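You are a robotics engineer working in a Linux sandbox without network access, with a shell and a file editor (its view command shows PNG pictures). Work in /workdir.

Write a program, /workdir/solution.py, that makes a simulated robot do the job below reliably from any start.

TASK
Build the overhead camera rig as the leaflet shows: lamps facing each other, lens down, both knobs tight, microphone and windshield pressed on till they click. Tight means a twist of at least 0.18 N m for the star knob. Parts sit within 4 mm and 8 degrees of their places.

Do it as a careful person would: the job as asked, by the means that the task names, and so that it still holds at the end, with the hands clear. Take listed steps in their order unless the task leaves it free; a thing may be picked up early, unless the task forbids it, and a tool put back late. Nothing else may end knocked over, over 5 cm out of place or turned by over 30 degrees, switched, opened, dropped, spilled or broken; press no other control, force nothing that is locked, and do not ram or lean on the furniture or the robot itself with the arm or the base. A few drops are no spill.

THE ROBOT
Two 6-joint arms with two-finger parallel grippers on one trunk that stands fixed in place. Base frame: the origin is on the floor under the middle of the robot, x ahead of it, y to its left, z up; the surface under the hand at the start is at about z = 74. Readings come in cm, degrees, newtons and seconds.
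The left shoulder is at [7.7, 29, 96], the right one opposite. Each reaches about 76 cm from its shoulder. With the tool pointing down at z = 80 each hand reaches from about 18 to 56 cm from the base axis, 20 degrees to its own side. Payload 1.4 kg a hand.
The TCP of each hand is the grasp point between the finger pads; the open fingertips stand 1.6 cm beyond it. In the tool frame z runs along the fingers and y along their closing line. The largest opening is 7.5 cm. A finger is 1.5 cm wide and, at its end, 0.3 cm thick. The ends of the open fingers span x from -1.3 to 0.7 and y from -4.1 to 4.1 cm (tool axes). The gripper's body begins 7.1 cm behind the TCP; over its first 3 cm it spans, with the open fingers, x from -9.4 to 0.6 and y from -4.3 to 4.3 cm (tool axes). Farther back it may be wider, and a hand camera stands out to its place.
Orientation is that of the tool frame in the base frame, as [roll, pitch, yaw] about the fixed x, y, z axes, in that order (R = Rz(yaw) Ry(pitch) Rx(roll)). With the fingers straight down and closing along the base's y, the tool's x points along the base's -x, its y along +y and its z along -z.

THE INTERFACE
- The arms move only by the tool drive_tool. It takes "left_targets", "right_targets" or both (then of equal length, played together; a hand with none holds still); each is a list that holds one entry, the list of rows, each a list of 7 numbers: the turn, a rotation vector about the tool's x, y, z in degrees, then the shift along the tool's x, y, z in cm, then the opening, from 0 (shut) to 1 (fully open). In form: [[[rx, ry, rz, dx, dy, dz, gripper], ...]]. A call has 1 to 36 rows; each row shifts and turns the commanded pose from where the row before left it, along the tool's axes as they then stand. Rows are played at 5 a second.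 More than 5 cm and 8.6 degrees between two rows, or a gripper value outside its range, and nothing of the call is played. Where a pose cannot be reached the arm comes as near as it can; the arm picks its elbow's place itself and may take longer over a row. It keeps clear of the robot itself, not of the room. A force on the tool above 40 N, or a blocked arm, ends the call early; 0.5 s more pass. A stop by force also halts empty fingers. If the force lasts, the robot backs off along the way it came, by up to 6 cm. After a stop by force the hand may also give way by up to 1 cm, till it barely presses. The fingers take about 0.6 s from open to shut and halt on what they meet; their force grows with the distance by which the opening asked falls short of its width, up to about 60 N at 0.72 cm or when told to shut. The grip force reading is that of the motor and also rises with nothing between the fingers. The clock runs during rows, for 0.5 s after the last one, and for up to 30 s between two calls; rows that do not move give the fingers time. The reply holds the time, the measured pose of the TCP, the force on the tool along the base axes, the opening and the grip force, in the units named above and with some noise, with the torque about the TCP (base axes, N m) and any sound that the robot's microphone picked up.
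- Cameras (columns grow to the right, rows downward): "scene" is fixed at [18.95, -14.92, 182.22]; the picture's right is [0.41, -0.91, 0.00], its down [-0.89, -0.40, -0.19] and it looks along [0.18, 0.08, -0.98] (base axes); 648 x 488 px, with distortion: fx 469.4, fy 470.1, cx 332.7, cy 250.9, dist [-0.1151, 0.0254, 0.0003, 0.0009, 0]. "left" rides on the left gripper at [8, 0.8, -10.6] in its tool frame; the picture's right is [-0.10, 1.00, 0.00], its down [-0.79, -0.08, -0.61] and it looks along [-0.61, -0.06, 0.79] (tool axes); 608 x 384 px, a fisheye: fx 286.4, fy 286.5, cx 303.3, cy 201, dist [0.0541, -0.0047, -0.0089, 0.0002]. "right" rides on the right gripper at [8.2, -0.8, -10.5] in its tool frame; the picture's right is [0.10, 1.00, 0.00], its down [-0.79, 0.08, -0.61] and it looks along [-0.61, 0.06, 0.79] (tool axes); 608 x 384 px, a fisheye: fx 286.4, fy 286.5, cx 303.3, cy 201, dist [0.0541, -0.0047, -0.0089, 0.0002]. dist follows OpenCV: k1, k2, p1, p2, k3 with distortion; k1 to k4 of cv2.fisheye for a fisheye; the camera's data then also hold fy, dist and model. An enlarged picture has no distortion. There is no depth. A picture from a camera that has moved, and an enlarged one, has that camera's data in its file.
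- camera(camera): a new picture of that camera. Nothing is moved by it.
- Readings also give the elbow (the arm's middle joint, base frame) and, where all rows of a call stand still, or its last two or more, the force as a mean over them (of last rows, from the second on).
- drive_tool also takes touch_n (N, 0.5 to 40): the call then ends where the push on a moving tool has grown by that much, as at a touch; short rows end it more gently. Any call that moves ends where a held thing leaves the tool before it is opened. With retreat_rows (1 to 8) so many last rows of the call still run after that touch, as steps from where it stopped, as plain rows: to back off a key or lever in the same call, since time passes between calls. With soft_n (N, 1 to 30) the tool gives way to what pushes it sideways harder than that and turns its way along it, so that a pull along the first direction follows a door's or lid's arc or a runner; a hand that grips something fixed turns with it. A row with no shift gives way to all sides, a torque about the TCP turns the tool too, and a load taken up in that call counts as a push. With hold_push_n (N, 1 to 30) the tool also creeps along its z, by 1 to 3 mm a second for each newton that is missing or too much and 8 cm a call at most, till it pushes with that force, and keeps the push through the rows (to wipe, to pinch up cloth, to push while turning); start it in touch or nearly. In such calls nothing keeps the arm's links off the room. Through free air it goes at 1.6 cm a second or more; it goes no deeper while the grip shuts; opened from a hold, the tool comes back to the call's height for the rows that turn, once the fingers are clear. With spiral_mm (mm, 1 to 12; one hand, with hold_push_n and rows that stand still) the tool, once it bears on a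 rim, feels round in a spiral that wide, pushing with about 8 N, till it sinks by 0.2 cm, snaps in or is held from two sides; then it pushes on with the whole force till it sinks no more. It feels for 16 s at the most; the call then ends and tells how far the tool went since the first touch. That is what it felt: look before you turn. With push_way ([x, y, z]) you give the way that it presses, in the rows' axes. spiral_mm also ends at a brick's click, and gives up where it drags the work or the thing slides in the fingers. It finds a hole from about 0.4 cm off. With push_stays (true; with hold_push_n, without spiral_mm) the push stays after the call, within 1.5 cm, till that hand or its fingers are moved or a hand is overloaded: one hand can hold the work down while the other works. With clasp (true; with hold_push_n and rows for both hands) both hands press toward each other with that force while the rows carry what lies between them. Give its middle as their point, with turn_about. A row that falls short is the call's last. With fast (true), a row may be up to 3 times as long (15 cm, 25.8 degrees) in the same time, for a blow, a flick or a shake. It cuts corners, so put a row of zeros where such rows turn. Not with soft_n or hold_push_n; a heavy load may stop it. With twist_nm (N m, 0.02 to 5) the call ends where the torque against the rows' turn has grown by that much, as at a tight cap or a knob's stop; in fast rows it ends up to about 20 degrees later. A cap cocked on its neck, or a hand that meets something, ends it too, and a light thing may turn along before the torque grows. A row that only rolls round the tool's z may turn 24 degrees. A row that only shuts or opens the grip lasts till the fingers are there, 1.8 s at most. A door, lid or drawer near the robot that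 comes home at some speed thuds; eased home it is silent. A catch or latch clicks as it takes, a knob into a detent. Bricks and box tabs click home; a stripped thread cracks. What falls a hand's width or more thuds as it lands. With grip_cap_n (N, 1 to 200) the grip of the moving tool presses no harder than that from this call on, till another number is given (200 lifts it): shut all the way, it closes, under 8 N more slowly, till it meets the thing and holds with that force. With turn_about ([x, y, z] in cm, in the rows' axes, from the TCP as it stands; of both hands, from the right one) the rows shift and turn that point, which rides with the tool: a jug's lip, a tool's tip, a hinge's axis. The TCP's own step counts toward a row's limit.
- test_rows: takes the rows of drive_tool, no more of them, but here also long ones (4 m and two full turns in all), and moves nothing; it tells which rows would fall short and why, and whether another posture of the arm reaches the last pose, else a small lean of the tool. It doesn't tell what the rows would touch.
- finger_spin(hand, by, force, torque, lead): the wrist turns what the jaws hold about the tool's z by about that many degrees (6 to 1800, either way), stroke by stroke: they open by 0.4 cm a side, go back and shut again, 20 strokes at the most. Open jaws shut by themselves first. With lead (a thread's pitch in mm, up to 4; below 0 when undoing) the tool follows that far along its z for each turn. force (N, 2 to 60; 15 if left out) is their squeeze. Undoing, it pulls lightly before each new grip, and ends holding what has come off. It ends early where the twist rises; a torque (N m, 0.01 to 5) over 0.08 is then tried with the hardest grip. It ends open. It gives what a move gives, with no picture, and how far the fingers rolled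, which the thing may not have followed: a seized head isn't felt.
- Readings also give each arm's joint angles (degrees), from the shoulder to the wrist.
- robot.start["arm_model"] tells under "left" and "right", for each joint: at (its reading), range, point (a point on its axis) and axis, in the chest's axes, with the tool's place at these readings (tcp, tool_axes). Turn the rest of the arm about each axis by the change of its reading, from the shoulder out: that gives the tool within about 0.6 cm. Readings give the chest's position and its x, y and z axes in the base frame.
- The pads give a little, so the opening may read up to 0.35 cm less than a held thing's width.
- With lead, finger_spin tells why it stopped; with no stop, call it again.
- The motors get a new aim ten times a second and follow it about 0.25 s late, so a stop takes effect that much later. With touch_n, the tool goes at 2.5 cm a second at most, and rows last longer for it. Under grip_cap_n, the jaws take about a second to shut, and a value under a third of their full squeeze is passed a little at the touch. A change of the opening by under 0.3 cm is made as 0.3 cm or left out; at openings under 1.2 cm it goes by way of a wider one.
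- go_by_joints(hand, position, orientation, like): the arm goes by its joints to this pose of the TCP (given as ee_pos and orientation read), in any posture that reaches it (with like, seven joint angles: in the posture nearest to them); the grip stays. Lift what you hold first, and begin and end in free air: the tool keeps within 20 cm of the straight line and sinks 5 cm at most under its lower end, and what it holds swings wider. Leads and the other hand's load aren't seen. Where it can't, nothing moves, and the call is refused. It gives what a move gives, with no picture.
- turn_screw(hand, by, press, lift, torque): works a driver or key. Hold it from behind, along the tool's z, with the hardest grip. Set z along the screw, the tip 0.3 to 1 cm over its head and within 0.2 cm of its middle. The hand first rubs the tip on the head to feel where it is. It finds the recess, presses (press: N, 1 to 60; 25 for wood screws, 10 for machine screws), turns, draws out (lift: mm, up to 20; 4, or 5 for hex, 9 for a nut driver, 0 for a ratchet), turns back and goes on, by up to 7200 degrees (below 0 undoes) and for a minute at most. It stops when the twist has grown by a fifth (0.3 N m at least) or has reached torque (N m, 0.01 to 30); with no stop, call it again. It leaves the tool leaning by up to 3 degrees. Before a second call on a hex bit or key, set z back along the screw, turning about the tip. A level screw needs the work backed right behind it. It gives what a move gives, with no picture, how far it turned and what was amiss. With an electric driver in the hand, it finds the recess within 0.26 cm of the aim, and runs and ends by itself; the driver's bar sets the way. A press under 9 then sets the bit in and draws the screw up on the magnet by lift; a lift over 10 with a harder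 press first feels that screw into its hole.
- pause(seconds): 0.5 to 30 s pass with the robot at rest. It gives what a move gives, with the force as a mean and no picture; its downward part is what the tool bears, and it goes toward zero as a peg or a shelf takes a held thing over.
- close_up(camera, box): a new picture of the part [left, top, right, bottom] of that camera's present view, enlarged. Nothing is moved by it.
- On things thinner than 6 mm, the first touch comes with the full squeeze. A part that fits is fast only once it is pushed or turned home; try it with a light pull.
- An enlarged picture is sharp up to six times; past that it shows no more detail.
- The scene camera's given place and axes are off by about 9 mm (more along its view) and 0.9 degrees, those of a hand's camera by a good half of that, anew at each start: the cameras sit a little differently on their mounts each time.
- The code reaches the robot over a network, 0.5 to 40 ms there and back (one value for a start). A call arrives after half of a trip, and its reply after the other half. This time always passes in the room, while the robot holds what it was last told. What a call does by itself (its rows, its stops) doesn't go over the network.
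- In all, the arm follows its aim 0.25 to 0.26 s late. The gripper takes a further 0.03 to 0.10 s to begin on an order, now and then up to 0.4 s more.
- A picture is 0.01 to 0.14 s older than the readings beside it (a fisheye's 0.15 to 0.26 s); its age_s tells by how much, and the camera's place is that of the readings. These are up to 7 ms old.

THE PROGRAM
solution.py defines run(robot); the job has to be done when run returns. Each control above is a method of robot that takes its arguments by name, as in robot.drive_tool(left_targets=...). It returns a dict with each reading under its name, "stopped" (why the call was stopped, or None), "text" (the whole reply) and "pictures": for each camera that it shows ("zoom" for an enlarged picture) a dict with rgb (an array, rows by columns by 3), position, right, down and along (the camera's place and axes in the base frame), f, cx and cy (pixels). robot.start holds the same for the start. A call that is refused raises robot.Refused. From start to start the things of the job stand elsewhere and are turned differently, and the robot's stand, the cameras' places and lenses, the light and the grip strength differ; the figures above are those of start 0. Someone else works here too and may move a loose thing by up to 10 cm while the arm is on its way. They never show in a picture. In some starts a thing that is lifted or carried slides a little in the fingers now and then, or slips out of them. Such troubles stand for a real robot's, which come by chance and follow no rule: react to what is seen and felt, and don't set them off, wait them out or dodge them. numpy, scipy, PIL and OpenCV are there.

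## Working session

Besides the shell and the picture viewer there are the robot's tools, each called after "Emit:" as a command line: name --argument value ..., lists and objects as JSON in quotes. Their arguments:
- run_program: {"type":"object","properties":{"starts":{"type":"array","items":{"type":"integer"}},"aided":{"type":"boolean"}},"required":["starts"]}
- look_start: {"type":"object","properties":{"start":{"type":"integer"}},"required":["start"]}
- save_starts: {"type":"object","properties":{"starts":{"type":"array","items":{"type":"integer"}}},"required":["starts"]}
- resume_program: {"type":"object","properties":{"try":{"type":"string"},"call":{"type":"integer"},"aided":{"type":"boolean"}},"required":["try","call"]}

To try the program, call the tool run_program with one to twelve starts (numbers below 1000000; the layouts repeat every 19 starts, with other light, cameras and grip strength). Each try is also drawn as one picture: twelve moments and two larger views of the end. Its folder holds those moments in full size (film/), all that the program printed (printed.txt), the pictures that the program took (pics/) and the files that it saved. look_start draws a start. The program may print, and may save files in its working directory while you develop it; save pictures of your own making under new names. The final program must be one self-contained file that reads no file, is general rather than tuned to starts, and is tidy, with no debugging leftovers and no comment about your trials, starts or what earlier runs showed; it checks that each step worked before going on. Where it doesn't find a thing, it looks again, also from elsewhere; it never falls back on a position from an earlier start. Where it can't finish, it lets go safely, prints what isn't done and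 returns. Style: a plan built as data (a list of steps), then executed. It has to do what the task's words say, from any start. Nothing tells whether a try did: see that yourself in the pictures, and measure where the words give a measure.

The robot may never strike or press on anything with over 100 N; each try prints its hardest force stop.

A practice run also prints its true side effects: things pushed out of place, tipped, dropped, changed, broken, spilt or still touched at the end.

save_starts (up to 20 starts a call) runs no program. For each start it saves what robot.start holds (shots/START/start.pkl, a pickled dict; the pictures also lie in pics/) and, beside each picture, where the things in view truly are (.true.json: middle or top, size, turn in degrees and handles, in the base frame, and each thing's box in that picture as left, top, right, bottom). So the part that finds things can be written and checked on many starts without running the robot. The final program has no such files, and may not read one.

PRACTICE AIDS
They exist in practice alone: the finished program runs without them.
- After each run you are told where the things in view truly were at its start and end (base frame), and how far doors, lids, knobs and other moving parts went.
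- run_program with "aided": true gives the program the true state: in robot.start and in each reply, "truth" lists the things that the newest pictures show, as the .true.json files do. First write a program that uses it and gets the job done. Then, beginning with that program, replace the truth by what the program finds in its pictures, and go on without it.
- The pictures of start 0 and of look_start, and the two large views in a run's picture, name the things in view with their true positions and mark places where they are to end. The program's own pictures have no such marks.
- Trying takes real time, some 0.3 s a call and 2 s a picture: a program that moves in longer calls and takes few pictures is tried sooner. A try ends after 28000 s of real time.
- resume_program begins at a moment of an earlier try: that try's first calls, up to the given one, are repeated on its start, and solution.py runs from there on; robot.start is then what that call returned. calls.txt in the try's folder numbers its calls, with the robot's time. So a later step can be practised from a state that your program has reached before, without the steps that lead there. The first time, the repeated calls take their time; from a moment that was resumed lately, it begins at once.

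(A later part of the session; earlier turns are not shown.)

```bash
cd /workdir; cat dev/src/e_find.py dev/src/f_plan.py
```

```text
# ---------------------------------------------------------------------------- finding things

# Ranges of log brightness, log red/green and log blue/green, each relative to the table's.
CLASSES = {
    'table': ((-.9, .5), (-.07, .07), (-.07, .07)), 'black': ((-4, -.7), (.05, .45), (-.2, .35)),
    'pale': ((-.6, 2), (.1, .33), (-.1, .25)), 'pink': ((-.4, 1), (.42, .8), (-.12, .15)),
    'red': ((-2, 0), (.75, 3), (-.4, .4)), 'yellow': ((-1, 1), (.2, .6), (-3, -.6)),
    'wood': ((-1.3, .4), (.25, .85), (-.9, -.13)), 'blue': ((-2, 1), (-2, .35), (.26, 3))}
CELL = .5
FLOOR_PLAN = np.arange(15, 85, CELL), np.arange(-72, 66, CELL)


def hidden(view, arms):
    """A mask of the pixels in which the robot may be in the way."""
    pixels = grid(*[np.arange(0, n, 4) + 1.5 for n in view.lens.size[::-1]])[..., ::-1]
    camera, own = view.camera.world, view.lens.rays(pixels.reshape(-1, 2))
    rays = own @ camera[:3, :3].T
    mask = (cast(view.hand, camera[:3, 3], rays)[3] >= 0) | (own[:, 2] < .52)
    for arm in arms:
        if arm is not view.arm:
            centres, radii = arm.bulk()[:, :3] - camera[:3, 3], arm.bulk()[:, 3]
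            mask |= ((centres ** 2).sum(1) - np.maximum(rays @ centres.T, 0) ** 2 < radii ** 2).any(1)
    mask = ndimage.binary_dilation(mask.reshape(pixels.shape[:2]))
    return cv2.resize(mask.astype(np.float32), tuple(view.lens.size.tolist()))


def classify(view, arms):
    """An image with one channel for each colour class and a last one that tells where the room is seen."""
    seen = hidden(view, arms) < .1
    rgb = cv2.GaussianBlur(view.rgb, (0, 0), .7) + 8
    features = np.log(np.dstack([rgb.mean(2), rgb[..., 0] / rgb[..., 1], rgb[..., 2] / rgb[..., 1]]))
    spots = view.pixels(grid(np.arange(28, 62), np.arange(-50, 50), [TABLE]).reshape(-1, 3))
    spots = spots[view.lens.shows(spots) & (sample(seen.astype(np.float32), spots) > .5)]
    tints = sample(features, spots)
    like = length(tints[::10, None, 1:] - tints[:, 1:]) < .05
    features -= np.median(tints[like[like.sum(1).argmax()]], axis=0)
    masks = [cv2.inRange(features, *np.transpose(ranges)) > 0 for ranges in CLASSES.values()]
    return (np.dstack([*masks, seen]) & seen[..., None]).astype(np.uint8) * 255


def spot_rig(view):
    """Where a wide view alone puts the rig, going by its pink mat; None if it is not seen well."""
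    count, labels, stats, _ = cv2.connectedComponentsWithStats(view.classes[..., list(CLASSES).index('pink')].copy())
    if count < 2:
        return None
    pixels = np.argwhere(labels == 1 + stats[1:, cv2.CC_STAT_AREA].argmax())[:, ::-1]
    eye, rays = view.camera.world[:3, 3], view.lens.rays(pixels) @ view.camera.world[:3, :3].T
    points = eye + rays * (TABLE + 1.66 - eye[2]) / np.minimum(rays[:, 2:], -.1)
    middle, (width, depth), yaw = cv2.minAreaRect(points[:, :2].astype(np.float32))
    yaw = (yaw + 90 * (width > depth) + 90) % 180 - 90
    best, support = None, .55
    for nudge in (0, 6, -6):
        rig = Thing(BASE, at(*middle, TABLE) @ rz(yaw + nudge) @ at(.57))
        result = fit([view], [rig], [], {rig: spread(rig, 3, 5)}, (2.5, 1.6, 1, .6, .4, .25, .15))
        if result.support[rig] > support:
            best, support = rig.T, result.support[rig]
    return best


class Evidence:
    """For each cell of the space above the table: the share of the wide views that show each colour class there."""

    def __init__(self, views):
        self.views = views
        self.cells = grid(*FLOOR_PLAN, TABLE + CELL * np.arange(18)).astype(np.float32)
        self.taken = np.zeros(self.cells.shape[:3], bool)
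        votes = 0
        for view in views:
            pixels = view.pixels(self.cells)
            weight = view.lens.shows(pixels) / length(self.cells - view.camera.world[:3, 3]) ** 2
            votes = votes + sample(view.classes, pixels) * weight.astype(np.float32)[..., None]
        self.share = dict(zip(CLASSES, np.moveaxis(votes[..., :-1] / (votes[..., -1:] + .005), -1, 0)))

    def take(self, thing):
        """Marks the cells that a known thing accounts for."""
        near = length(self.cells - thing.middle) < thing.shape.radius + 1
        self.taken[near] |= thing.shape.distance(apply(inv(thing.world), self.cells[near])) < .6

    def nearest_views(self, T, count=8):
        return sorted(self.views, key=lambda view: length(view.camera.world[:3, 3] - T[:3, 3]))[:count]

    def guesses(self, kind, count=4):
        """Places where the cells within a thing would have its colours and those around it the table's.

        Gives a score and the likely poses for each of the best places."""
        pad, (nx, ny) = int(kind.shape.radius / CELL) + 5, self.cells.shape[:2]
        inner = sum(self.share[name] for name in kind.colours).clip(0, 1) * ~self.taken
        outer = np.maximum((2 * self.share['table']).clip(0, 1), .7 * self.taken)
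        inner, outer = [np.pad(np.moveaxis(a, 2, 0), [(0, 0), (pad, pad), (pad, pad)]) for a in (inner, outer)]

        def mean(layers, points):
            cells = np.round(points / CELL).astype(int) + [pad, pad, 0]
            return sum(layers[k, i:i + nx, j:j + ny] for i, j, k in cells) / len(cells)

        scores, yaws, random = [], [], np.random.default_rng(0)
        for rest in kind.rests:
            corners = apply(rest, kind.shape.bounds)
            low, high = corners.min(0) - [1.5, 1.5, 0], np.minimum(corners.max(0) + 1.5, [99, 99, 8.5])
            points = random.uniform(low, high, (6000, 3))
            distance = kind.shape.outside(apply(inv(rest), points))
            within, around = points[distance < -.1][:90], points[(distance > .8) & (distance < 1.5)][:60]
            turns = np.arange(0, 360 / kind.folds if abs(rest[2, 2]) > .99 else 360, min(20, 45 / kind.shape.radius))
            stack = [mean(inner, apply(rz(a), within)) * mean(outer, apply(rz(a), around)) for a in turns]
            scores.append(np.max(stack, 0).ravel())
            yaws.append(turns[np.argmax(stack, 0)].ravel())
        scores, spots = np.array(scores), self.cells[:, :, 0].reshape(-1, 3)
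        for _ in range(count):
            near = length(spots - spots[scores.max(0).argmax()]) < 3
            best = (scores * near).argmax(1)
            yield scores.max(), [pose(spots[i]) @ rz(yaw[i] + flip) @ rest
                                 for i, score, yaw, rest in zip(best, scores, yaws, kind.rests)
                                 if score[i] > .8 * scores.max()
                                 for flip in (0, 180) if not flip or kind.folds % 2 or abs(rest[2, 2]) < .99]
            scores[:, near] = 0

    def clutter(self):
        """The height of whatever else stands in each column of cells, and where the table is bare."""
        clear = self.share['table'] > .15
        bare = clear[..., 0] | ndimage.binary_dilation(self.taken.any(2), iterations=4)
        bare = ~ndimage.binary_opening(~bare, np.ones((2, 2)))
        on_table = np.maximum.accumulate(ndimage.binary_opening(bare, np.ones((5, 5))), axis=0)
        things = on_table & ~bare
        height = np.where(clear.any(2), CELL * clear.argmax(2), 14.0) * things
        labels = ndimage.label(height > 9)[0]
        leaflet = (labels > 0) & (np.bincount(labels.ravel())[labels] > 150 / CELL ** 2)
        height[leaflet] = np.minimum(1.5 + 2.1 * CELL * np.cumsum(leaflet, axis=0), 35)[leaflet]
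        height[:, ~on_table.any(0)] = 99
        return height, bare & on_table


def best_fit(views, things, others, priors, reaches, poses):
    """Fits with the first thing starting from each of several poses, and keeps the best outcome.

    Gives that fit, and the other poses that did nearly as well."""
    thing, starts, trials = things[0], {frame: frame.T for frame in priors}, []
    for thing.T in poses:
        for frame, T in starts.items():
            frame.T = T
        result = fit(views, things, others, {**priors, thing: thing.stance(thing)}, reaches)
        trials.append((result.support[thing], result, {frame: frame.T for frame in (thing, *priors)}))
    note('      trials', np.array([trial[0] for trial in trials]), level=3 + (len(poses) < 2))  #dbg
    trials.sort(key=lambda trial: -trial[0])
    support, result, ends = trials[0]
    for frame, T in ends.items():
        frame.T = T
    return result, [ends[thing] for other, _, ends in trials[1:] if other > .7 * support]


# ---------------------------------------------------------------------------------- planning

PEDESTAL = Shape(black=[box((-10, 16.5), 96, (78, 86.3))] + twice([lathe((6.5, 86), (6.5, 101), sides=8)], 6, 30))
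CELLS = np.arange(0, 100.0), np.arange(-85, 85.0), np.arange(0, 50.0) + TABLE
APPROACH = 4.5      # the hand comes in and leaves along its fingers from at least this far
SPARE = 1.8         # the fingers open this much wider than a part to take it
RELEASE = 1.0       # and this much to let it go
LIFT = 3.0          # a part is lifted straight up at least this far
HOVER = 0.8         # and lined up this far above its seat's mouth
STOPOVER_COST = 1.5
MARGIN = 2.5        # on its way an arm keeps this far from everything
SWEEP = np.array([.7, .7, .55, .45, .35, .2])   # about how far the hand sweeps per degree of each joint


def apart(balls, bulk):
    """Roughly, the least distance between each set of balls and an arm's bulk."""
    balls = balls[..., ::3, None, :]
    return (length(balls[..., :3] - bulk[:, :3]) - balls[..., 3] - bulk[:, 3]).min((-1, -2))


class Scene:
    """All that the arms have to keep clear of."""

    def __init__(self, arms):
        self.arms, self.things = arms, []
        self.clutter = grid(*CELLS)[..., 2] - TABLE - 17
        self.free_table = np.zeros(self.clutter.shape[:2], bool)

    def furnish(self, height, bare):
        """Takes in the clutter's heights and the bare table, both given on the floor plan."""
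        cells = np.moveaxis((grid(*CELLS[:2]) - [axis[0] for axis in FLOOR_PLAN]) / CELL, -1, 0)
        height = ndimage.map_coordinates(ndimage.maximum_filter(height, 2), cells, order=0, mode='nearest')
        self.clutter = ndimage.distance_transform_edt(CELLS[2] - TABLE >= height[..., None]) - .5
        self.free_table = ndimage.map_coordinates(bare, cells, order=0)

    def distance(self, points, ignore=(), within=5.0):
        """The distance from points to the nearest fixed or loose thing, where it is less than `within`."""
        cell = (points - [axis[0] for axis in CELLS]).T
        nearest = ndimage.map_coordinates(self.clutter, cell, order=1, mode='nearest')
        shapes = [(t.world, t.shape) for t in self.things if not any(t.rides_on(other) for other in ignore)]
        for T, shape in shapes + [(np.eye(4), PEDESTAL)]:
            corners = apply(T, shape.bounds)
            low, high = corners.min(0), corners.max(0)
            near = True
            for axis in range(3):
                near = near & (np.abs(points[:, axis] - (low + high)[axis] / 2) < (high - low)[axis] / 2 + within)
            if near.any():
                nearest[near] = np.minimum(nearest[near], shape.distance(apply(inv(T), points[near])))
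        return nearest

    def other(self, arm):
        return self.arms[self.arms[0] is arm]

    def clearance(self, arm, q, gap, ignore=(), load=None, other_arm=True):
        """The least distance between the arm and anything else, for each set of joint angles (3 cm at most)."""
        balls = arm.balls(q, gap, load)
        points, radii = balls[..., :3].reshape(-1, 3), balls[..., 3].ravel()
        nearest = np.minimum(self.distance(points, [*ignore, arm.tool], radii + 3), points[:, 2] - TABLE) - radii
        nearest = nearest.reshape(balls.shape[:-1]).min(-1)
        return np.minimum(nearest, np.minimum(apart(balls, self.other(arm).bulk()) - 2, 3) if other_arm else 3)

    def rate(self, arm, T, gap, ways, ignore):
        """The cost of working at each tool pose in T; infinite where it can't be done.

        `ways` lead from T to further poses that have to be free as well. The other arm will make room."""
        lean = angle_between(T[:, :3, 2], -UP)
        slant = np.abs(90 - angle_between(T[:, :3, 1], UP))
        cost = np.where((lean < 100) & (slant < 16), lean / 60 + slant / 6, np.inf)
        gap = np.minimum(np.broadcast_to(gap, cost.shape), FULL_GAP)
        room, clear = np.full(len(T), 90.0), np.full(len(T), 3.0)
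        stations = [T] + [way(T) for way in ways]

        def room_at(poses, gaps):
            return self.clearance(arm, arm.solve(poses), gaps, ignore, other_arm=False)

        for poses in stations:
            live = np.isfinite(cost)
            room[live] = np.minimum(room[live], arm.slack(arm.solve(poses[live])))
            cost[room < 2] = np.inf
        for poses in stations:
            live = np.flatnonzero(np.isfinite(cost))
            for some in np.array_split(live, len(live) // 1500 + 1) if len(live) else ():
                clear[some] = np.minimum(clear[some], room_at(poses[some], gap[some]))
            cost[clear < .08] = np.inf
        return cost + 8 / np.maximum(room, 1) + .3 / np.maximum(clear, .01)


def backed(distance):
    return lambda T: T @ at(z=-distance)


def raised(height):
    return lambda T: at(z=height) @ T


def standoff(shape, holds, gap):
    """How far the open hand has to back off from each hold of a shape to be well clear of it."""
    distances = APPROACH + 1.5 * np.arange(5)
    balls = finger_balls(np.minimum(gap, FULL_GAP))
    clear = [(shape.distance(apply(backed(d)(holds), balls[..., :3])) - balls[..., 3]).min(-1) > 1.2 for d in distances[:-1]]
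    return distances[np.argmax(clear + [np.ones_like(clear[0])], axis=0)]


def ways_out(shape, holds, gap, count):
    """The ways by which `count` tool poses, which repeat these holds of a shape, are reached and left."""
    distance = np.resize(standoff(shape, holds, gap), count)
    return [backed(distance / 2), backed(distance)]


def swung(axis, angle):
    """Turns poses about the z axis of the frame `axis`."""
    return lambda T: axis @ rz(angle) @ inv(axis) @ T


@dataclass
class Options:
    """For each hold of a part: what it costs one arm at one place, and the tool's pose for it."""
    cost: np.ndarray
    tool: np.ndarray


def rate_holds(scene, arm, thing, poses, ways, spare, chosen=slice(None), extra=0.0):
    """Rates the (chosen) holds of a thing at the best of several like poses, which may cost extra."""
    G, width, _ = [a[chosen] for a in thing.kind.holds]
    T = combine(poses, G)
    ways = ways + ways_out(thing.shape, G, width + spare, len(T))
    cost = scene.rate(arm, T, np.tile(width, len(poses)) + spare, ways, [thing]).reshape(len(poses), -1)
    cost += np.reshape(extra, (-1, 1))
    return Options(cost.min(0), T.reshape(len(poses), -1, 4, 4)[cost.argmin(0), np.arange(len(G))])


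def rate_picks(scene, arm, thing, askew=False):
    """Rates the holds of a thing where it lies; if `askew`, also those that swing it round as the fingers shut."""
    poses, extra = thing.world @ thing.kind.symmetries, 0.0
    if askew:
        middle = pose(thing.middle)
        if thing.parent is None:
            turns = [(rz(a), abs(a) / 4) for a in (0, 10, -10, 20, -20)]
        else:
            turns = [(rz(0), 0)] + [(turn(axis, a), 2) for axis in range(3) for a in (5, -5)]
        extra = np.repeat([cost for _, cost in turns], len(poses))
        poses = combine([middle @ R @ inv(middle) for R, _ in turns], poses)
    return rate_holds(scene, arm, thing, poses, [raised(LIFT)], SPARE, extra=extra)


def seat_poses(kind, seat):
    return seat @ (rz(np.arange(0, 360, 15)) if kind is KNOB else kind.symmetries)


def seat_ways(kind, seat):
    """Where else the hand has to get with a part at its seat: above it, and round with a knob."""
    return [raised(kind.depth + HOVER)] + [swung(seat, -a) for a in (30, 60) if kind is KNOB]


def rate_seats(scene, arm, thing, seat):
    return rate_holds(scene, arm, thing, seat_poses(thing.kind, seat), seat_ways(thing.kind, seat), RELEASE)


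def free_spots(scene, thing, count=9):
    """Places on the table or on the rig's mat with room for a thing, spread over where the arms work well."""
    rig = next(t for t in scene.things if t.kind is BASE)
    spots = grid(np.arange(22, 56, 2), np.arange(-48, 49, 2), [TABLE]).reshape(-1, 3)
    spots = np.vstack([spots, apply(rig.world, [-.6, 0, 1.66])])
    size = thing.shape.radius
    ring = apply(rz(np.arange(0, 360, 30)), [size + 1.5, 0, 0])
    cells = np.round((spots[:, None] + ring)[..., :2] - [CELLS[0][0], CELLS[1][0]]).astype(int)
    on_table = scene.free_table[cells[..., 0], cells[..., 1]].all(1)
    room = scene.distance(spots + .8 * UP, [thing], 12) - size
    room[-1] = scene.distance(spots[-1:] + 2 * UP, [thing, rig], 12)[0] - size if size < 4.5 else 0
    from_arm = np.hypot(spots[:, 0] - 6, np.abs(spots[:, 1]) - 30)
    merit = np.where(on_table & (room > 2), np.minimum(room, 7) - np.abs(from_arm - 35) / 4, -np.inf)
    chosen = []
    while len(chosen) < count and np.isfinite(merit.max()):
        chosen.append(spots[merit.argmax()])
        merit[length(spots - chosen[-1]) < 9] = -np.inf
    return chosen


def stopovers(scene, thing):
    """Poses in which a thing can be set down to be taken anew."""
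    kind = thing.kind
    rests = [R for R in kind.rests if R is kind.rests[0] or R[2, 2] > .99] if kind.squeeze > 30 else []
    poses = []
    for spot in free_spots(scene, thing):
        for R in rests:
            period = 360 / kind.folds if R[2, 2] > .99 else 360
            poses += [pose(spot) @ rz(yaw) @ R for yaw in np.arange(0, period, 30)]
    return poses


def shortlist(cost, count=24):
    """The indices of a spread of the cheaper finite costs."""
    order = np.argsort(cost)[:np.isfinite(cost).sum()]
    return order[np.unique((np.linspace(0, 1, count) ** 2 * (len(order) - 1)).astype(int))] if len(order) else order


def cheapest_at(scene, thing, poses, costs, spare):
    """For each pose of a thing: the least of the given costs per arm and hold plus the cost of using it there."""
    best = np.full(len(poses), np.inf), [None] * len(poses)
    for arm, cost in costs.items():
        chosen = shortlist(cost)
        if not len(chosen):
            continue
        G, width, _ = [a[chosen] for a in thing.kind.holds]
        turns = thing.kind.symmetries[::3 if thing.kind.round else 1]
        T = combine(combine(poses, turns), G)
        ways = [raised(LIFT), ways_out(thing.shape, G, width + spare, len(T))[1]]
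        total = scene.rate(arm, T, np.resize(width, len(T)) + spare, ways, [thing])
        total = total.reshape(len(poses), len(turns), -1).min(1) + cost[chosen]
        for i in np.flatnonzero(total.min(1) < best[0]):
            best[0][i], best[1][i] = total[i].min(), (arm, chosen[total[i].argmin()])
    return best


@dataclass
class Leg:
    """One carry: the arm, its hold of the part, where it takes it, and a stopover unless it ends in the seat."""
    cost: float
    arm: Arm = None
    hold: np.ndarray = None
    width: float = 0
    pick: np.ndarray = None
    stopover: np.ndarray = None


def plan_carry(scene, thing, seat, by_then=nullcontext, direct=True):
    """The first leg of the best way to bring a thing to its seat. `by_then` gives the scene for the last leg."""
    G, width, hold_cost = thing.kind.holds
    with by_then():
        seats = {arm: rate_seats(scene, arm, thing, seat).cost + hold_cost for arm in scene.arms}
    best = Leg(np.inf)
    for askew in (False, True):
        picks = {arm: rate_picks(scene, arm, thing, askew) for arm in scene.arms}
        for arm in scene.arms if direct else ():
            total = picks[arm].cost + seats[arm]
            i = total.argmin()
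            if total[i] < best.cost:
                best = Leg(total[i], arm, G[i], width[i], picks[arm].tool[i])
        least = min(p.cost.min() for p in picks.values()) + min(c.min() for c in seats.values())
        poses = stopovers(scene, thing) if least + STOPOVER_COST + 2 < best.cost else []
        if poses:
            there, how = cheapest_at(scene, thing, poses, {a: picks[a].cost + hold_cost for a in picks}, RELEASE)
            poses, how, there = zip(*[row for row in zip(poses, how, there) if row[1]]) if any(how) else ([], [], [])
        if poses:
            with by_then():
                total = there + cheapest_at(scene, thing, poses, seats, SPARE)[0] + STOPOVER_COST
            k = total.argmin()
            if total[k] < best.cost:
                arm, i = how[k]
                best = Leg(total[k], arm, G[i], width[i], picks[arm].tool[i], poses[k])
        if np.isfinite(best.cost) and (best.cost < least + 12):
            break
    return best


def plan_path(scene, arm, goal):
    """Joint angles to pass through on the way to `goal`: the shortest free way in a random road map."""
    ends = np.array([arm.q, goal])
    room = scene.clearance(arm, ends, arm.gap, load=arm.held)

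    def free(q):
        away = length((q[:, None] - ends) * SWEEP)
        needed = np.minimum((room - .15 + away / 6).min(1), MARGIN)
        return scene.clearance(arm, q, arm.gap, load=arm.held) >= needed

    def passable(a, b):
        return free(np.linspace(a, b, int(length((b - a) * SWEEP) / 1.2) + 2)).all()

    if passable(*ends):
        return ends
    poses, random = arm.true_pose(ends), np.random.default_rng(0)
    escapes = [raised(up)(backed(back)(poses)) for up in (0, 3, 7, 13, 20) for back in (0, 5, 10) if up or back]
    for count in (60, 400):
        nodes = ends[0] + random.uniform(-.1, 1.1, (count, 6)) * (ends[1] - ends[0])
        nodes += random.normal([0, -20, 0, 0, 0, 0], np.array([8, 15, 15, 20, 10, 10]) * (count / 60) ** .4, (count, 6))
        nodes = np.vstack([arm.solve(np.vstack(escapes)), nodes])
        nodes = nodes[arm.slack(nodes) > 3]
        nodes = np.vstack([ends, nodes[free(nodes)]])
        cost, tried = length((nodes[:, None] - nodes) * SWEEP) ** 1.1 + 4, set()
        while len(tried) < 4 * count:
            total, previous = dijkstra(cost, indices=1, return_predecessors=True)
            if np.isinf(total[0]):
                break
            route = [0]
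            while route[-1] != 1:
                route.append(previous[route[-1]])
            for a, b in zip(route, route[1:]):
                if (a, b) not in tried:
                    tried.add((a, b))
                    if not passable(nodes[a], nodes[b]):
                        cost[a, b] = cost[b, a] = 0
                        break
            else:
                return nodes[route]
    raise Mishap('there is no free way for the arm')


def plan_lookout(scene, arm, points):
    """Joint angles from which the arm's camera has a good view of some points, well away from the other arm."""
    other, spot = scene.other(arm), points.mean(0)
    q = np.random.default_rng(0).uniform([-35, -30, 50, -10, 50, -80], [70, 50, 135, 82, 130, 80], (30000, 6))
    q = np.vstack([arm.q, q])
    cameras = arm.camera_pose(q, arm.errors)
    off_centre = arm.lens.project(apply(inv(cameras), spot)) - arm.lens.centre + [0, 95]
    sight = cameras[:, :3, 3] - spot
    merit = 30 / np.maximum(length(sight), 22) - length((q - arm.q) * SWEEP) / 250
    if length(other.tool.T[:3, 3] - spot) < 20:
        merit *= .3 + length(np.cross(unit(sight), unit(other.camera.world[:3, 3] - spot)))
    fitting = np.flatnonzero((np.abs(off_centre) < [160, 45]).all(1) & (cameras[:, 2, 3] > TABLE + 16))
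    balls = arm.balls(q[fitting], arm.gap)
    low = (balls[..., 2] - balls[..., 3]).min(1) < TABLE + 11
    fitting = fitting[~low & (apart(balls, other.bulk()) > 7) & (arm.slack(q[fitting]) > 5)]
    fitting = fitting[np.argsort(-merit[fitting])[:400]]
    fitting = fitting[scene.clearance(arm, q[fitting], arm.gap) > 2.9]
    if not len(fitting):
        return None
    eyes = cameras[fitting, None, :3, 3]
    lines = points + np.arange(2, 16, 1.5)[:, None, None, None] * unit(eyes - points)
    blocked = (scene.distance(lines.reshape(-1, 3), [other.tool], 1) < 0).reshape(lines.shape[:-1]).any(0)
    blocked |= screened(eyes, points, np.vstack([other.balls(other.q, other.gap), other.screen()]))
    merit = merit[fitting] * (1.05 - blocked.mean(1)) ** 2
    note('   lookout', arm.name, len(fitting), merit.max(), 1 - blocked.mean(1)[merit.argmax()], length(sight[fitting[merit.argmax()]]), level=2)  #dbg
    return q[fitting[merit.argmax()]]
```

```bash
cd /workdir; cat dev/src/g_robot.py dev/src/h_eyes.py
```

```text
# ------------------------------------------------------------------------------------- robot

class Driver:
    """Moves the arms and takes pictures."""

    def __init__(self, robot):
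        self.robot = robot
        self.arms = [Arm(name, robot.start) for name in ('left', 'right')]
        self.scene = Scene(self.arms)
        self.clicks = 0

    def play(self, arm, aims, **options):
        """Gives the motors one aim for each row. Tells why they were stopped, if they were."""
        for some in np.array_split(np.array(aims), (len(aims) + 35) // 36):
            rows = []
            for aim in some:
                step = delta(arm.aim, aim)
                shift, turning = step[:3].round(2), step[3:].round(1)
                arm.aim = arm.aim @ motion([*shift, *turning])
                rows.append(np.r_[turning, shift, arm.opening].tolist())
            reply = self.robot.drive_tool(**{arm.name + '_targets': [rows]}, **options)
            self.clicks += reply['text'].count('snap')
            for each in self.arms:
                each.read(reply)
            if reply['stopped']:
                return reply['stopped']
        return None

    def follow(self, arm, angles, pace, **options):
        """Leads the motors' aim through a close series of joint angles, at most `pace` cm a row, and rests there."""
        angles = np.vstack([joints_for(arm.side, arm.aim), angles])
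        poses = links(arm.side, angles)[-1]
        steps = delta(poses[:-1], poses[1:])
        rows = np.r_[0, np.cumsum(np.maximum(length(steps[:, :3]) / pace, length(steps[:, 3:]) / min(8, 3 * pace)))]
        stops = np.r_[np.linspace(0, rows[-1], int(rows[-1]) + 2)[1:], rows[-1], rows[-1]]
        angles = np.stack([np.interp(stops, rows, joint) for joint in angles.T], -1)
        return self.play(arm, links(arm.side, angles)[-1], **options)

    def glide(self, arm, angles, pace):
        """Moves through free air, with each joint's aim as far ahead as its friction needs."""
        arm.feel_free()
        last = angles[-1] - angles[-20]
        if stopped := self.follow(arm, angles + np.where(np.abs(last) > FRICTION / 8, FRICTION * np.sign(last), arm.lead), pace):
            raise Mishap('the arm was stopped: ' + stopped)

    def travel(self, arm, goal):
        """Brings the arm to the joint angles `goal` by a free way."""
        for _ in range(3):
            if length((arm.q - goal) * SWEEP) < 1.2:
                return
            arm.correct(arm.bent_pose())
            arm.located = False
            path = plan_path(self.scene, arm, goal)
            self.glide(arm, np.vstack([np.linspace(a, b, 60) for a, b in zip(path, path[1:])]), 4)
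            arm.feel_free()
        raise Mishap('the arm does not get there')

    def line(self, arm, T):
        """Joint angles along the straight line from the tool to the true pose T."""
        return arm.solve(arm.tool.T @ motion(np.linspace(0, 1, 20)[:, None] * delta(arm.tool.T, T)))

    def slide(self, arm, T, pace=1.0):
        arm.feel_free()
        self.glide(arm, self.line(arm, T), pace)

    def settle(self, arm, T, tolerance=.05, pace=1.0):
        """Slides to T, and then makes up for what the soft joints leave over."""
        for _ in range(4):
            self.slide(arm, T, pace)
            arm.feel_free()
            miss = T[:3, 3] - arm.tool.T[:3, 3]
            note('      settle', miss * 10, length(delta(T, arm.tool.T)[3:]), arm.force, level=3)  #dbg
            if length(miss * [1, 1, .3]) < tolerance and length(delta(T, arm.tool.T)[3:]) < 10 * tolerance:
                break

    def bear(self, arm, T, point, force, twist=0.0):
        """The motors' aim with which the tool, held at the true pose T, presses down at a point."""
        q = arm.solve(T)
        return q + joint_torques(arm.side, q, point, -force * UP, twist) * (1 / STIFFNESS + arm.errors[12:18])

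    def press(self, arm, T, point, force):
        """Presses straight down. Aiming the tool lower instead would make the soft wrist shove sideways."""
        way = arm.solve(raised(-1)(T)) - arm.solve(T)
        aim = self.bear(arm, T, point, force) + np.where(np.abs(way) > .15, FRICTION * np.sign(way), arm.lead)
        return self.follow(arm, np.linspace(joints_for(arm.side, arm.aim), aim, 20), 1.2)

    def relax(self, arm):
        """Takes the strain off the arm where it stands."""
        for _ in range(2):
            if np.abs(arm.strain / STIFFNESS).max() > .5:
                self.follow(arm, np.linspace(joints_for(arm.side, arm.aim), arm.solve(arm.tool.T), 20), 2.5)

    def open_to(self, arm, gap):
        arm.opening = min(gap / FULL_GAP, 1.0)
        self.play(arm, [arm.aim])

    def shut(self, arm, force):
        arm.opening = 0.0
        self.play(arm, [arm.aim] * 3, grip_cap_n=force)

    def look(self, arm, points=None):
        """A view from the arm's camera; a close one if there are points to be shown."""
        screen = self.scene.other(arm).screen()
        if points is None:
            return View(self.robot.camera(camera=arm.name)['pictures'][arm.name], arm, screen)
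        pixels = arm.pixels(points)
        middle, half = (pixels.min(0) + pixels.max(0)) / 2, np.clip(np.ptp(pixels, axis=0).max() / 2, 45, 185)
        middle = np.clip(middle, half, arm.lens.size - half)
        region = np.r_[middle - half, middle + half].astype(int).tolist()
        return View(self.robot.close_up(camera=arm.name, box=region)['pictures']['zoom'], arm, screen)


# Joint angles, alike for both arms: where an arm waits and watches, and from where it surveys the table.
PARK = np.array([-5, -10, 94, 76, 84, -35.0])
SURVEY = np.array([(-25, 7, 82, 76, 70, -50), (8, 25, 62, 76, 85, -25), (42, 28, 55, 78, 100, 45), (38, 5, 83, 78, 90, 10),
                   (25, -15, 104, 70, 105, 20), (5, 5, 90, 78, 90, 0), PARK])


class Surveyor(Driver):
    """Finds out where things are, and where the arms truly are."""

    def __init__(self, robot):
        super().__init__(robot)
        self.rig = None

    def all_of(self, kind):
        return [thing for thing in self.scene.things if thing.kind is kind]

    def sight_fingers(self, arm):
        """Measures how the camera sits on the hand."""
        tips = apply(arm.tool.T, box((-3, 1), 9, (-2, 1.6)))
        for points, reaches in ((None, (1.6, 1, .6, .3, .1)), (tips, (.2, .1, .05))):
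            prior = {arm.camera: spread(arm.camera, (.4, .3, .7), .4, arm.camera.world)}
            result = fit([self.look(arm, points)], [arm.fingers], [], prior, reaches)
        if result.support[arm.fingers] < .5:
            arm.camera.T = arm.given_mount
            return
        arm.mount_sighting = arm.camera.T, result.covariance(arm.camera) + np.diag([.03] * 3 + [.1] * 3) ** 2

    def sight_rig(self, wide):
        """Where the rig is seen from a wide view and a close one; and the camera's pose on it, with its covariance."""
        T = spot_rig(wide)
        if T is None:
            return None
        rig, close = Thing(BASE, T), self.look(wide.arm, apply(T, BASE.shape.bounds)).freeze()
        result = fit([close], [rig], [], {close.camera: spread(close.camera, 2, 3)}, (.3, .15, .08, .05))
        relative = inv(T) @ close.camera.T
        return (T, relative, result.covariance(close.camera)) if result.support[rig] > .45 else None

    def survey(self):
        """Looks the table over from many sides, calibrates the arms, and finds whatever is not yet known."""
        views, sightings = [], []
        for arm in self.arms:
            self.travel(arm, PARK)
        for arm in self.arms:
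            for q in SURVEY:
                self.travel(arm, q)
                if arm.mount_sighting is None:
                    self.sight_fingers(arm)
                view = self.look(arm).freeze()
                view.classes = classify(view, self.arms)
                views.append(view)
                if self.rig is None and (sighting := self.sight_rig(view)):
                    sightings.append((view, *sighting))
        if self.rig is None:
            self.calibrate(sightings)
        for view in views:
            view.camera.T = view.arm.camera_pose(view.q, view.arm.errors)
        keep('survey', views)  #dbg
        self.take_stock(Evidence(views))

    def calibrate(self, sightings):
        """Places the rig, which stands fixed, and fits the arms to it."""
        if len(sightings) < 4:
            raise Mishap('the base of the rig is not found')
        x, y, yaw = np.median([(*T[:2, 3], np.arctan2(T[1, 0], T[0, 0])) for _, T, _, _ in sightings], 0)
        self.rig = Thing(BASE, at(x, y, TABLE) @ rz(np.degrees(yaw)))
        self.scene.things.append(self.rig)
        for _ in range(3):
            self.rig.T = at(*-np.mean([arm.errors[:2] for arm in self.arms], 0)) @ self.rig.T
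            for arm in self.arms:
                arm.sightings = [(view.q, self.rig.T @ relative, covariance)
                                 for view, _, relative, covariance in sightings if view.arm is arm]
                arm.learn()
        for arm in self.arms:  #dbg
            note(arm.name, len(arm.sightings), arm.errors, np.abs([delta(arm.camera_pose(q, arm.errors), T) for q, T, _ in arm.sightings]).max(0))  #dbg
        note('rig', self.rig.T[:2, 3], np.degrees(self.rig.T[1, 0]))  #dbg

    def take_stock(self, evidence):
        for thing in self.scene.things:
            evidence.take(thing)
        for i, kind in enumerate(INVENTORY):
            if len(self.all_of(kind)) <= INVENTORY[:i].count(kind) and (thing := self.search(evidence, kind)):
                self.scene.things.append(thing)
                evidence.take(thing)
        self.scene.furnish(*evidence.clutter())

    def search(self, evidence, kind):
        """The best match for a kind of thing among all that is not yet accounted for, or None."""
        guesses = [(score, None, poses) for score, poses in evidence.guesses(kind) if score > .35]
        for block in self.all_of(BLOCK_OF.get(kind)):
            filled = [thing.T[0, 3] for thing in self.scene.things if thing.parent is block]
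            guesses += [(1, block, [slot]) for slot in SLOTS if all(abs(x - slot[0, 3]) > 1 for x in filled)]
        best, merit = None, 0
        for score, block, poses in guesses:
            thing = Thing(kind, poses[0], block, in_slot if block else on_table)
            views = evidence.nearest_views(thing.world)
            result, thing.rivals = best_fit(views, [thing], self.scene.things, {}, (1.2, .7, .4, .2, .1), poses)
            support = result.support[thing]
            note(f'   {kind.name} {thing.world[:2, 3].round(1)} score {score:.2f} support {support:.2f}', level=3)  #dbg
            if support > .3 and score * support > merit:
                best, merit = thing, score * support
        note(kind.name, best and best.world[:2, 3], round(merit, 2), level=2)  #dbg
        return best

    def bodies(self):
        return self.scene.things + [part for arm in self.arms for part in (arm.fingers, arm.palm)]

    def reach(self, arm, T):
        """Brings the tool to the true pose T, once the other arm has made room."""
        other = self.scene.other(arm)
        arm.correct(arm.bent_pose())
        for rest in (PARK, SURVEY[0]):
            self.travel(other, rest)
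            if apart(arm.balls(arm.solve(T), arm.gap, arm.held), other.bulk()) > 6:
                break
        self.travel(arm, arm.solve(T))

    def watch(self, arm, points):
        """Brings the arm to where its camera has a good view of the points, if there is such a place."""
        q = plan_lookout(self.scene, arm, points)
        if q is not None:
            self.travel(arm, q)

    def locate(self, view):
        """Corrects a hand's pose by what a wide view shows of the rig, and refines the arm's calibration."""
        arm, view = view.arm, copy(view).freeze()
        prior = {view.camera: 6 * arm.uncertainty(np.eye(4))}
        result = fit([view], [self.rig], self.bodies(), prior, (1.4, .8, .4, .2, .1))
        note('   locate', arm.name, result.support[self.rig], delta(arm.tool.T, view.camera.T @ inv(arm.camera.T)), level=2)  #dbg
        if result.support[self.rig] > .55:
            arm.sightings.append((arm.q, view.camera.T, result.covariance(view.camera)))
            arm.learn()
            arm.correct(view.camera.T @ inv(arm.camera.T))
        arm.located = True

    def shown_to(self, arm, regions):
        """Those of the regions that lie in the open before the arm's camera."""
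        eye, screen = arm.camera.world[:3, 3], self.scene.other(arm).screen()
        return [points for points in regions if arm.lens.shows(arm.pixels(points.mean(0)), 20)
                and length(points.mean(0) - eye) < 50 and not screened(eye, points, screen).all()]

    def measure(self, things, regions, reaches, poses=None):
        """Fits things, and the hands' poses, to views of some regions. Tells whether the first thing is seen."""
        thing, things, views = things[0], list(dict.fromkeys([*things, self.rig])), []
        for arm in self.arms:
            if self.shown_to(arm, regions):
                views.append(self.look(arm))
                if not arm.located:
                    self.locate(views[-1])
                views += [self.look(arm, points) for points in self.shown_to(arm, regions)]
        if not views:
            return False
        priors = {view.arm.tool: view.arm.uncertainty(inv(view.arm.camera.T)) for view in views}
        priors.update({other: other.stance(other) for other in things[1:] if other.stance})
        before = {frame: frame.T for frame in (thing, *priors)}
        result, _ = best_fit(views, things, self.bodies(), priors, reaches, poses or [thing.T])
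        note('   measure', thing.kind.name, np.array([result.clearest[t] for t in things]), 'moved', delta(before[thing], thing.T), *[f'{a.name} {delta(before[a.tool], a.tool.T)}' for a in self.arms if a.tool in before], level=2)  #dbg
        snap(thing.kind.name, views, things, self.bodies())  #dbg
        if result.clearest[thing] < .5:
            for frame, T in before.items():
                frame.T = T
            return False
        for arm in self.arms:
            arm.correct(arm.tool.T)
        return True

    def lose(self, thing):
        """Forgets a thing, and all that stands on it, so that it is searched for anew."""
        self.scene.things = [other for other in self.scene.things if not other.rides_on(thing)]
        for arm in self.arms:
            if arm.held is thing:
                arm.held = None

    def confirm(self, thing):
        """Looks closely whether a loose thing is still where it was, and refines its pose."""
        things = [thing] + [thing.parent] * (thing.parent is not None)
        if not self.measure(things, [thing.region], (1, .5, .25, .12, .06), [thing.T, *thing.rivals]):
            self.lose(thing.parent if thing.stance is in_slot else thing)
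            raise Mishap(f'the {thing.kind.name} is no longer where it was')
        thing.rivals = []
```

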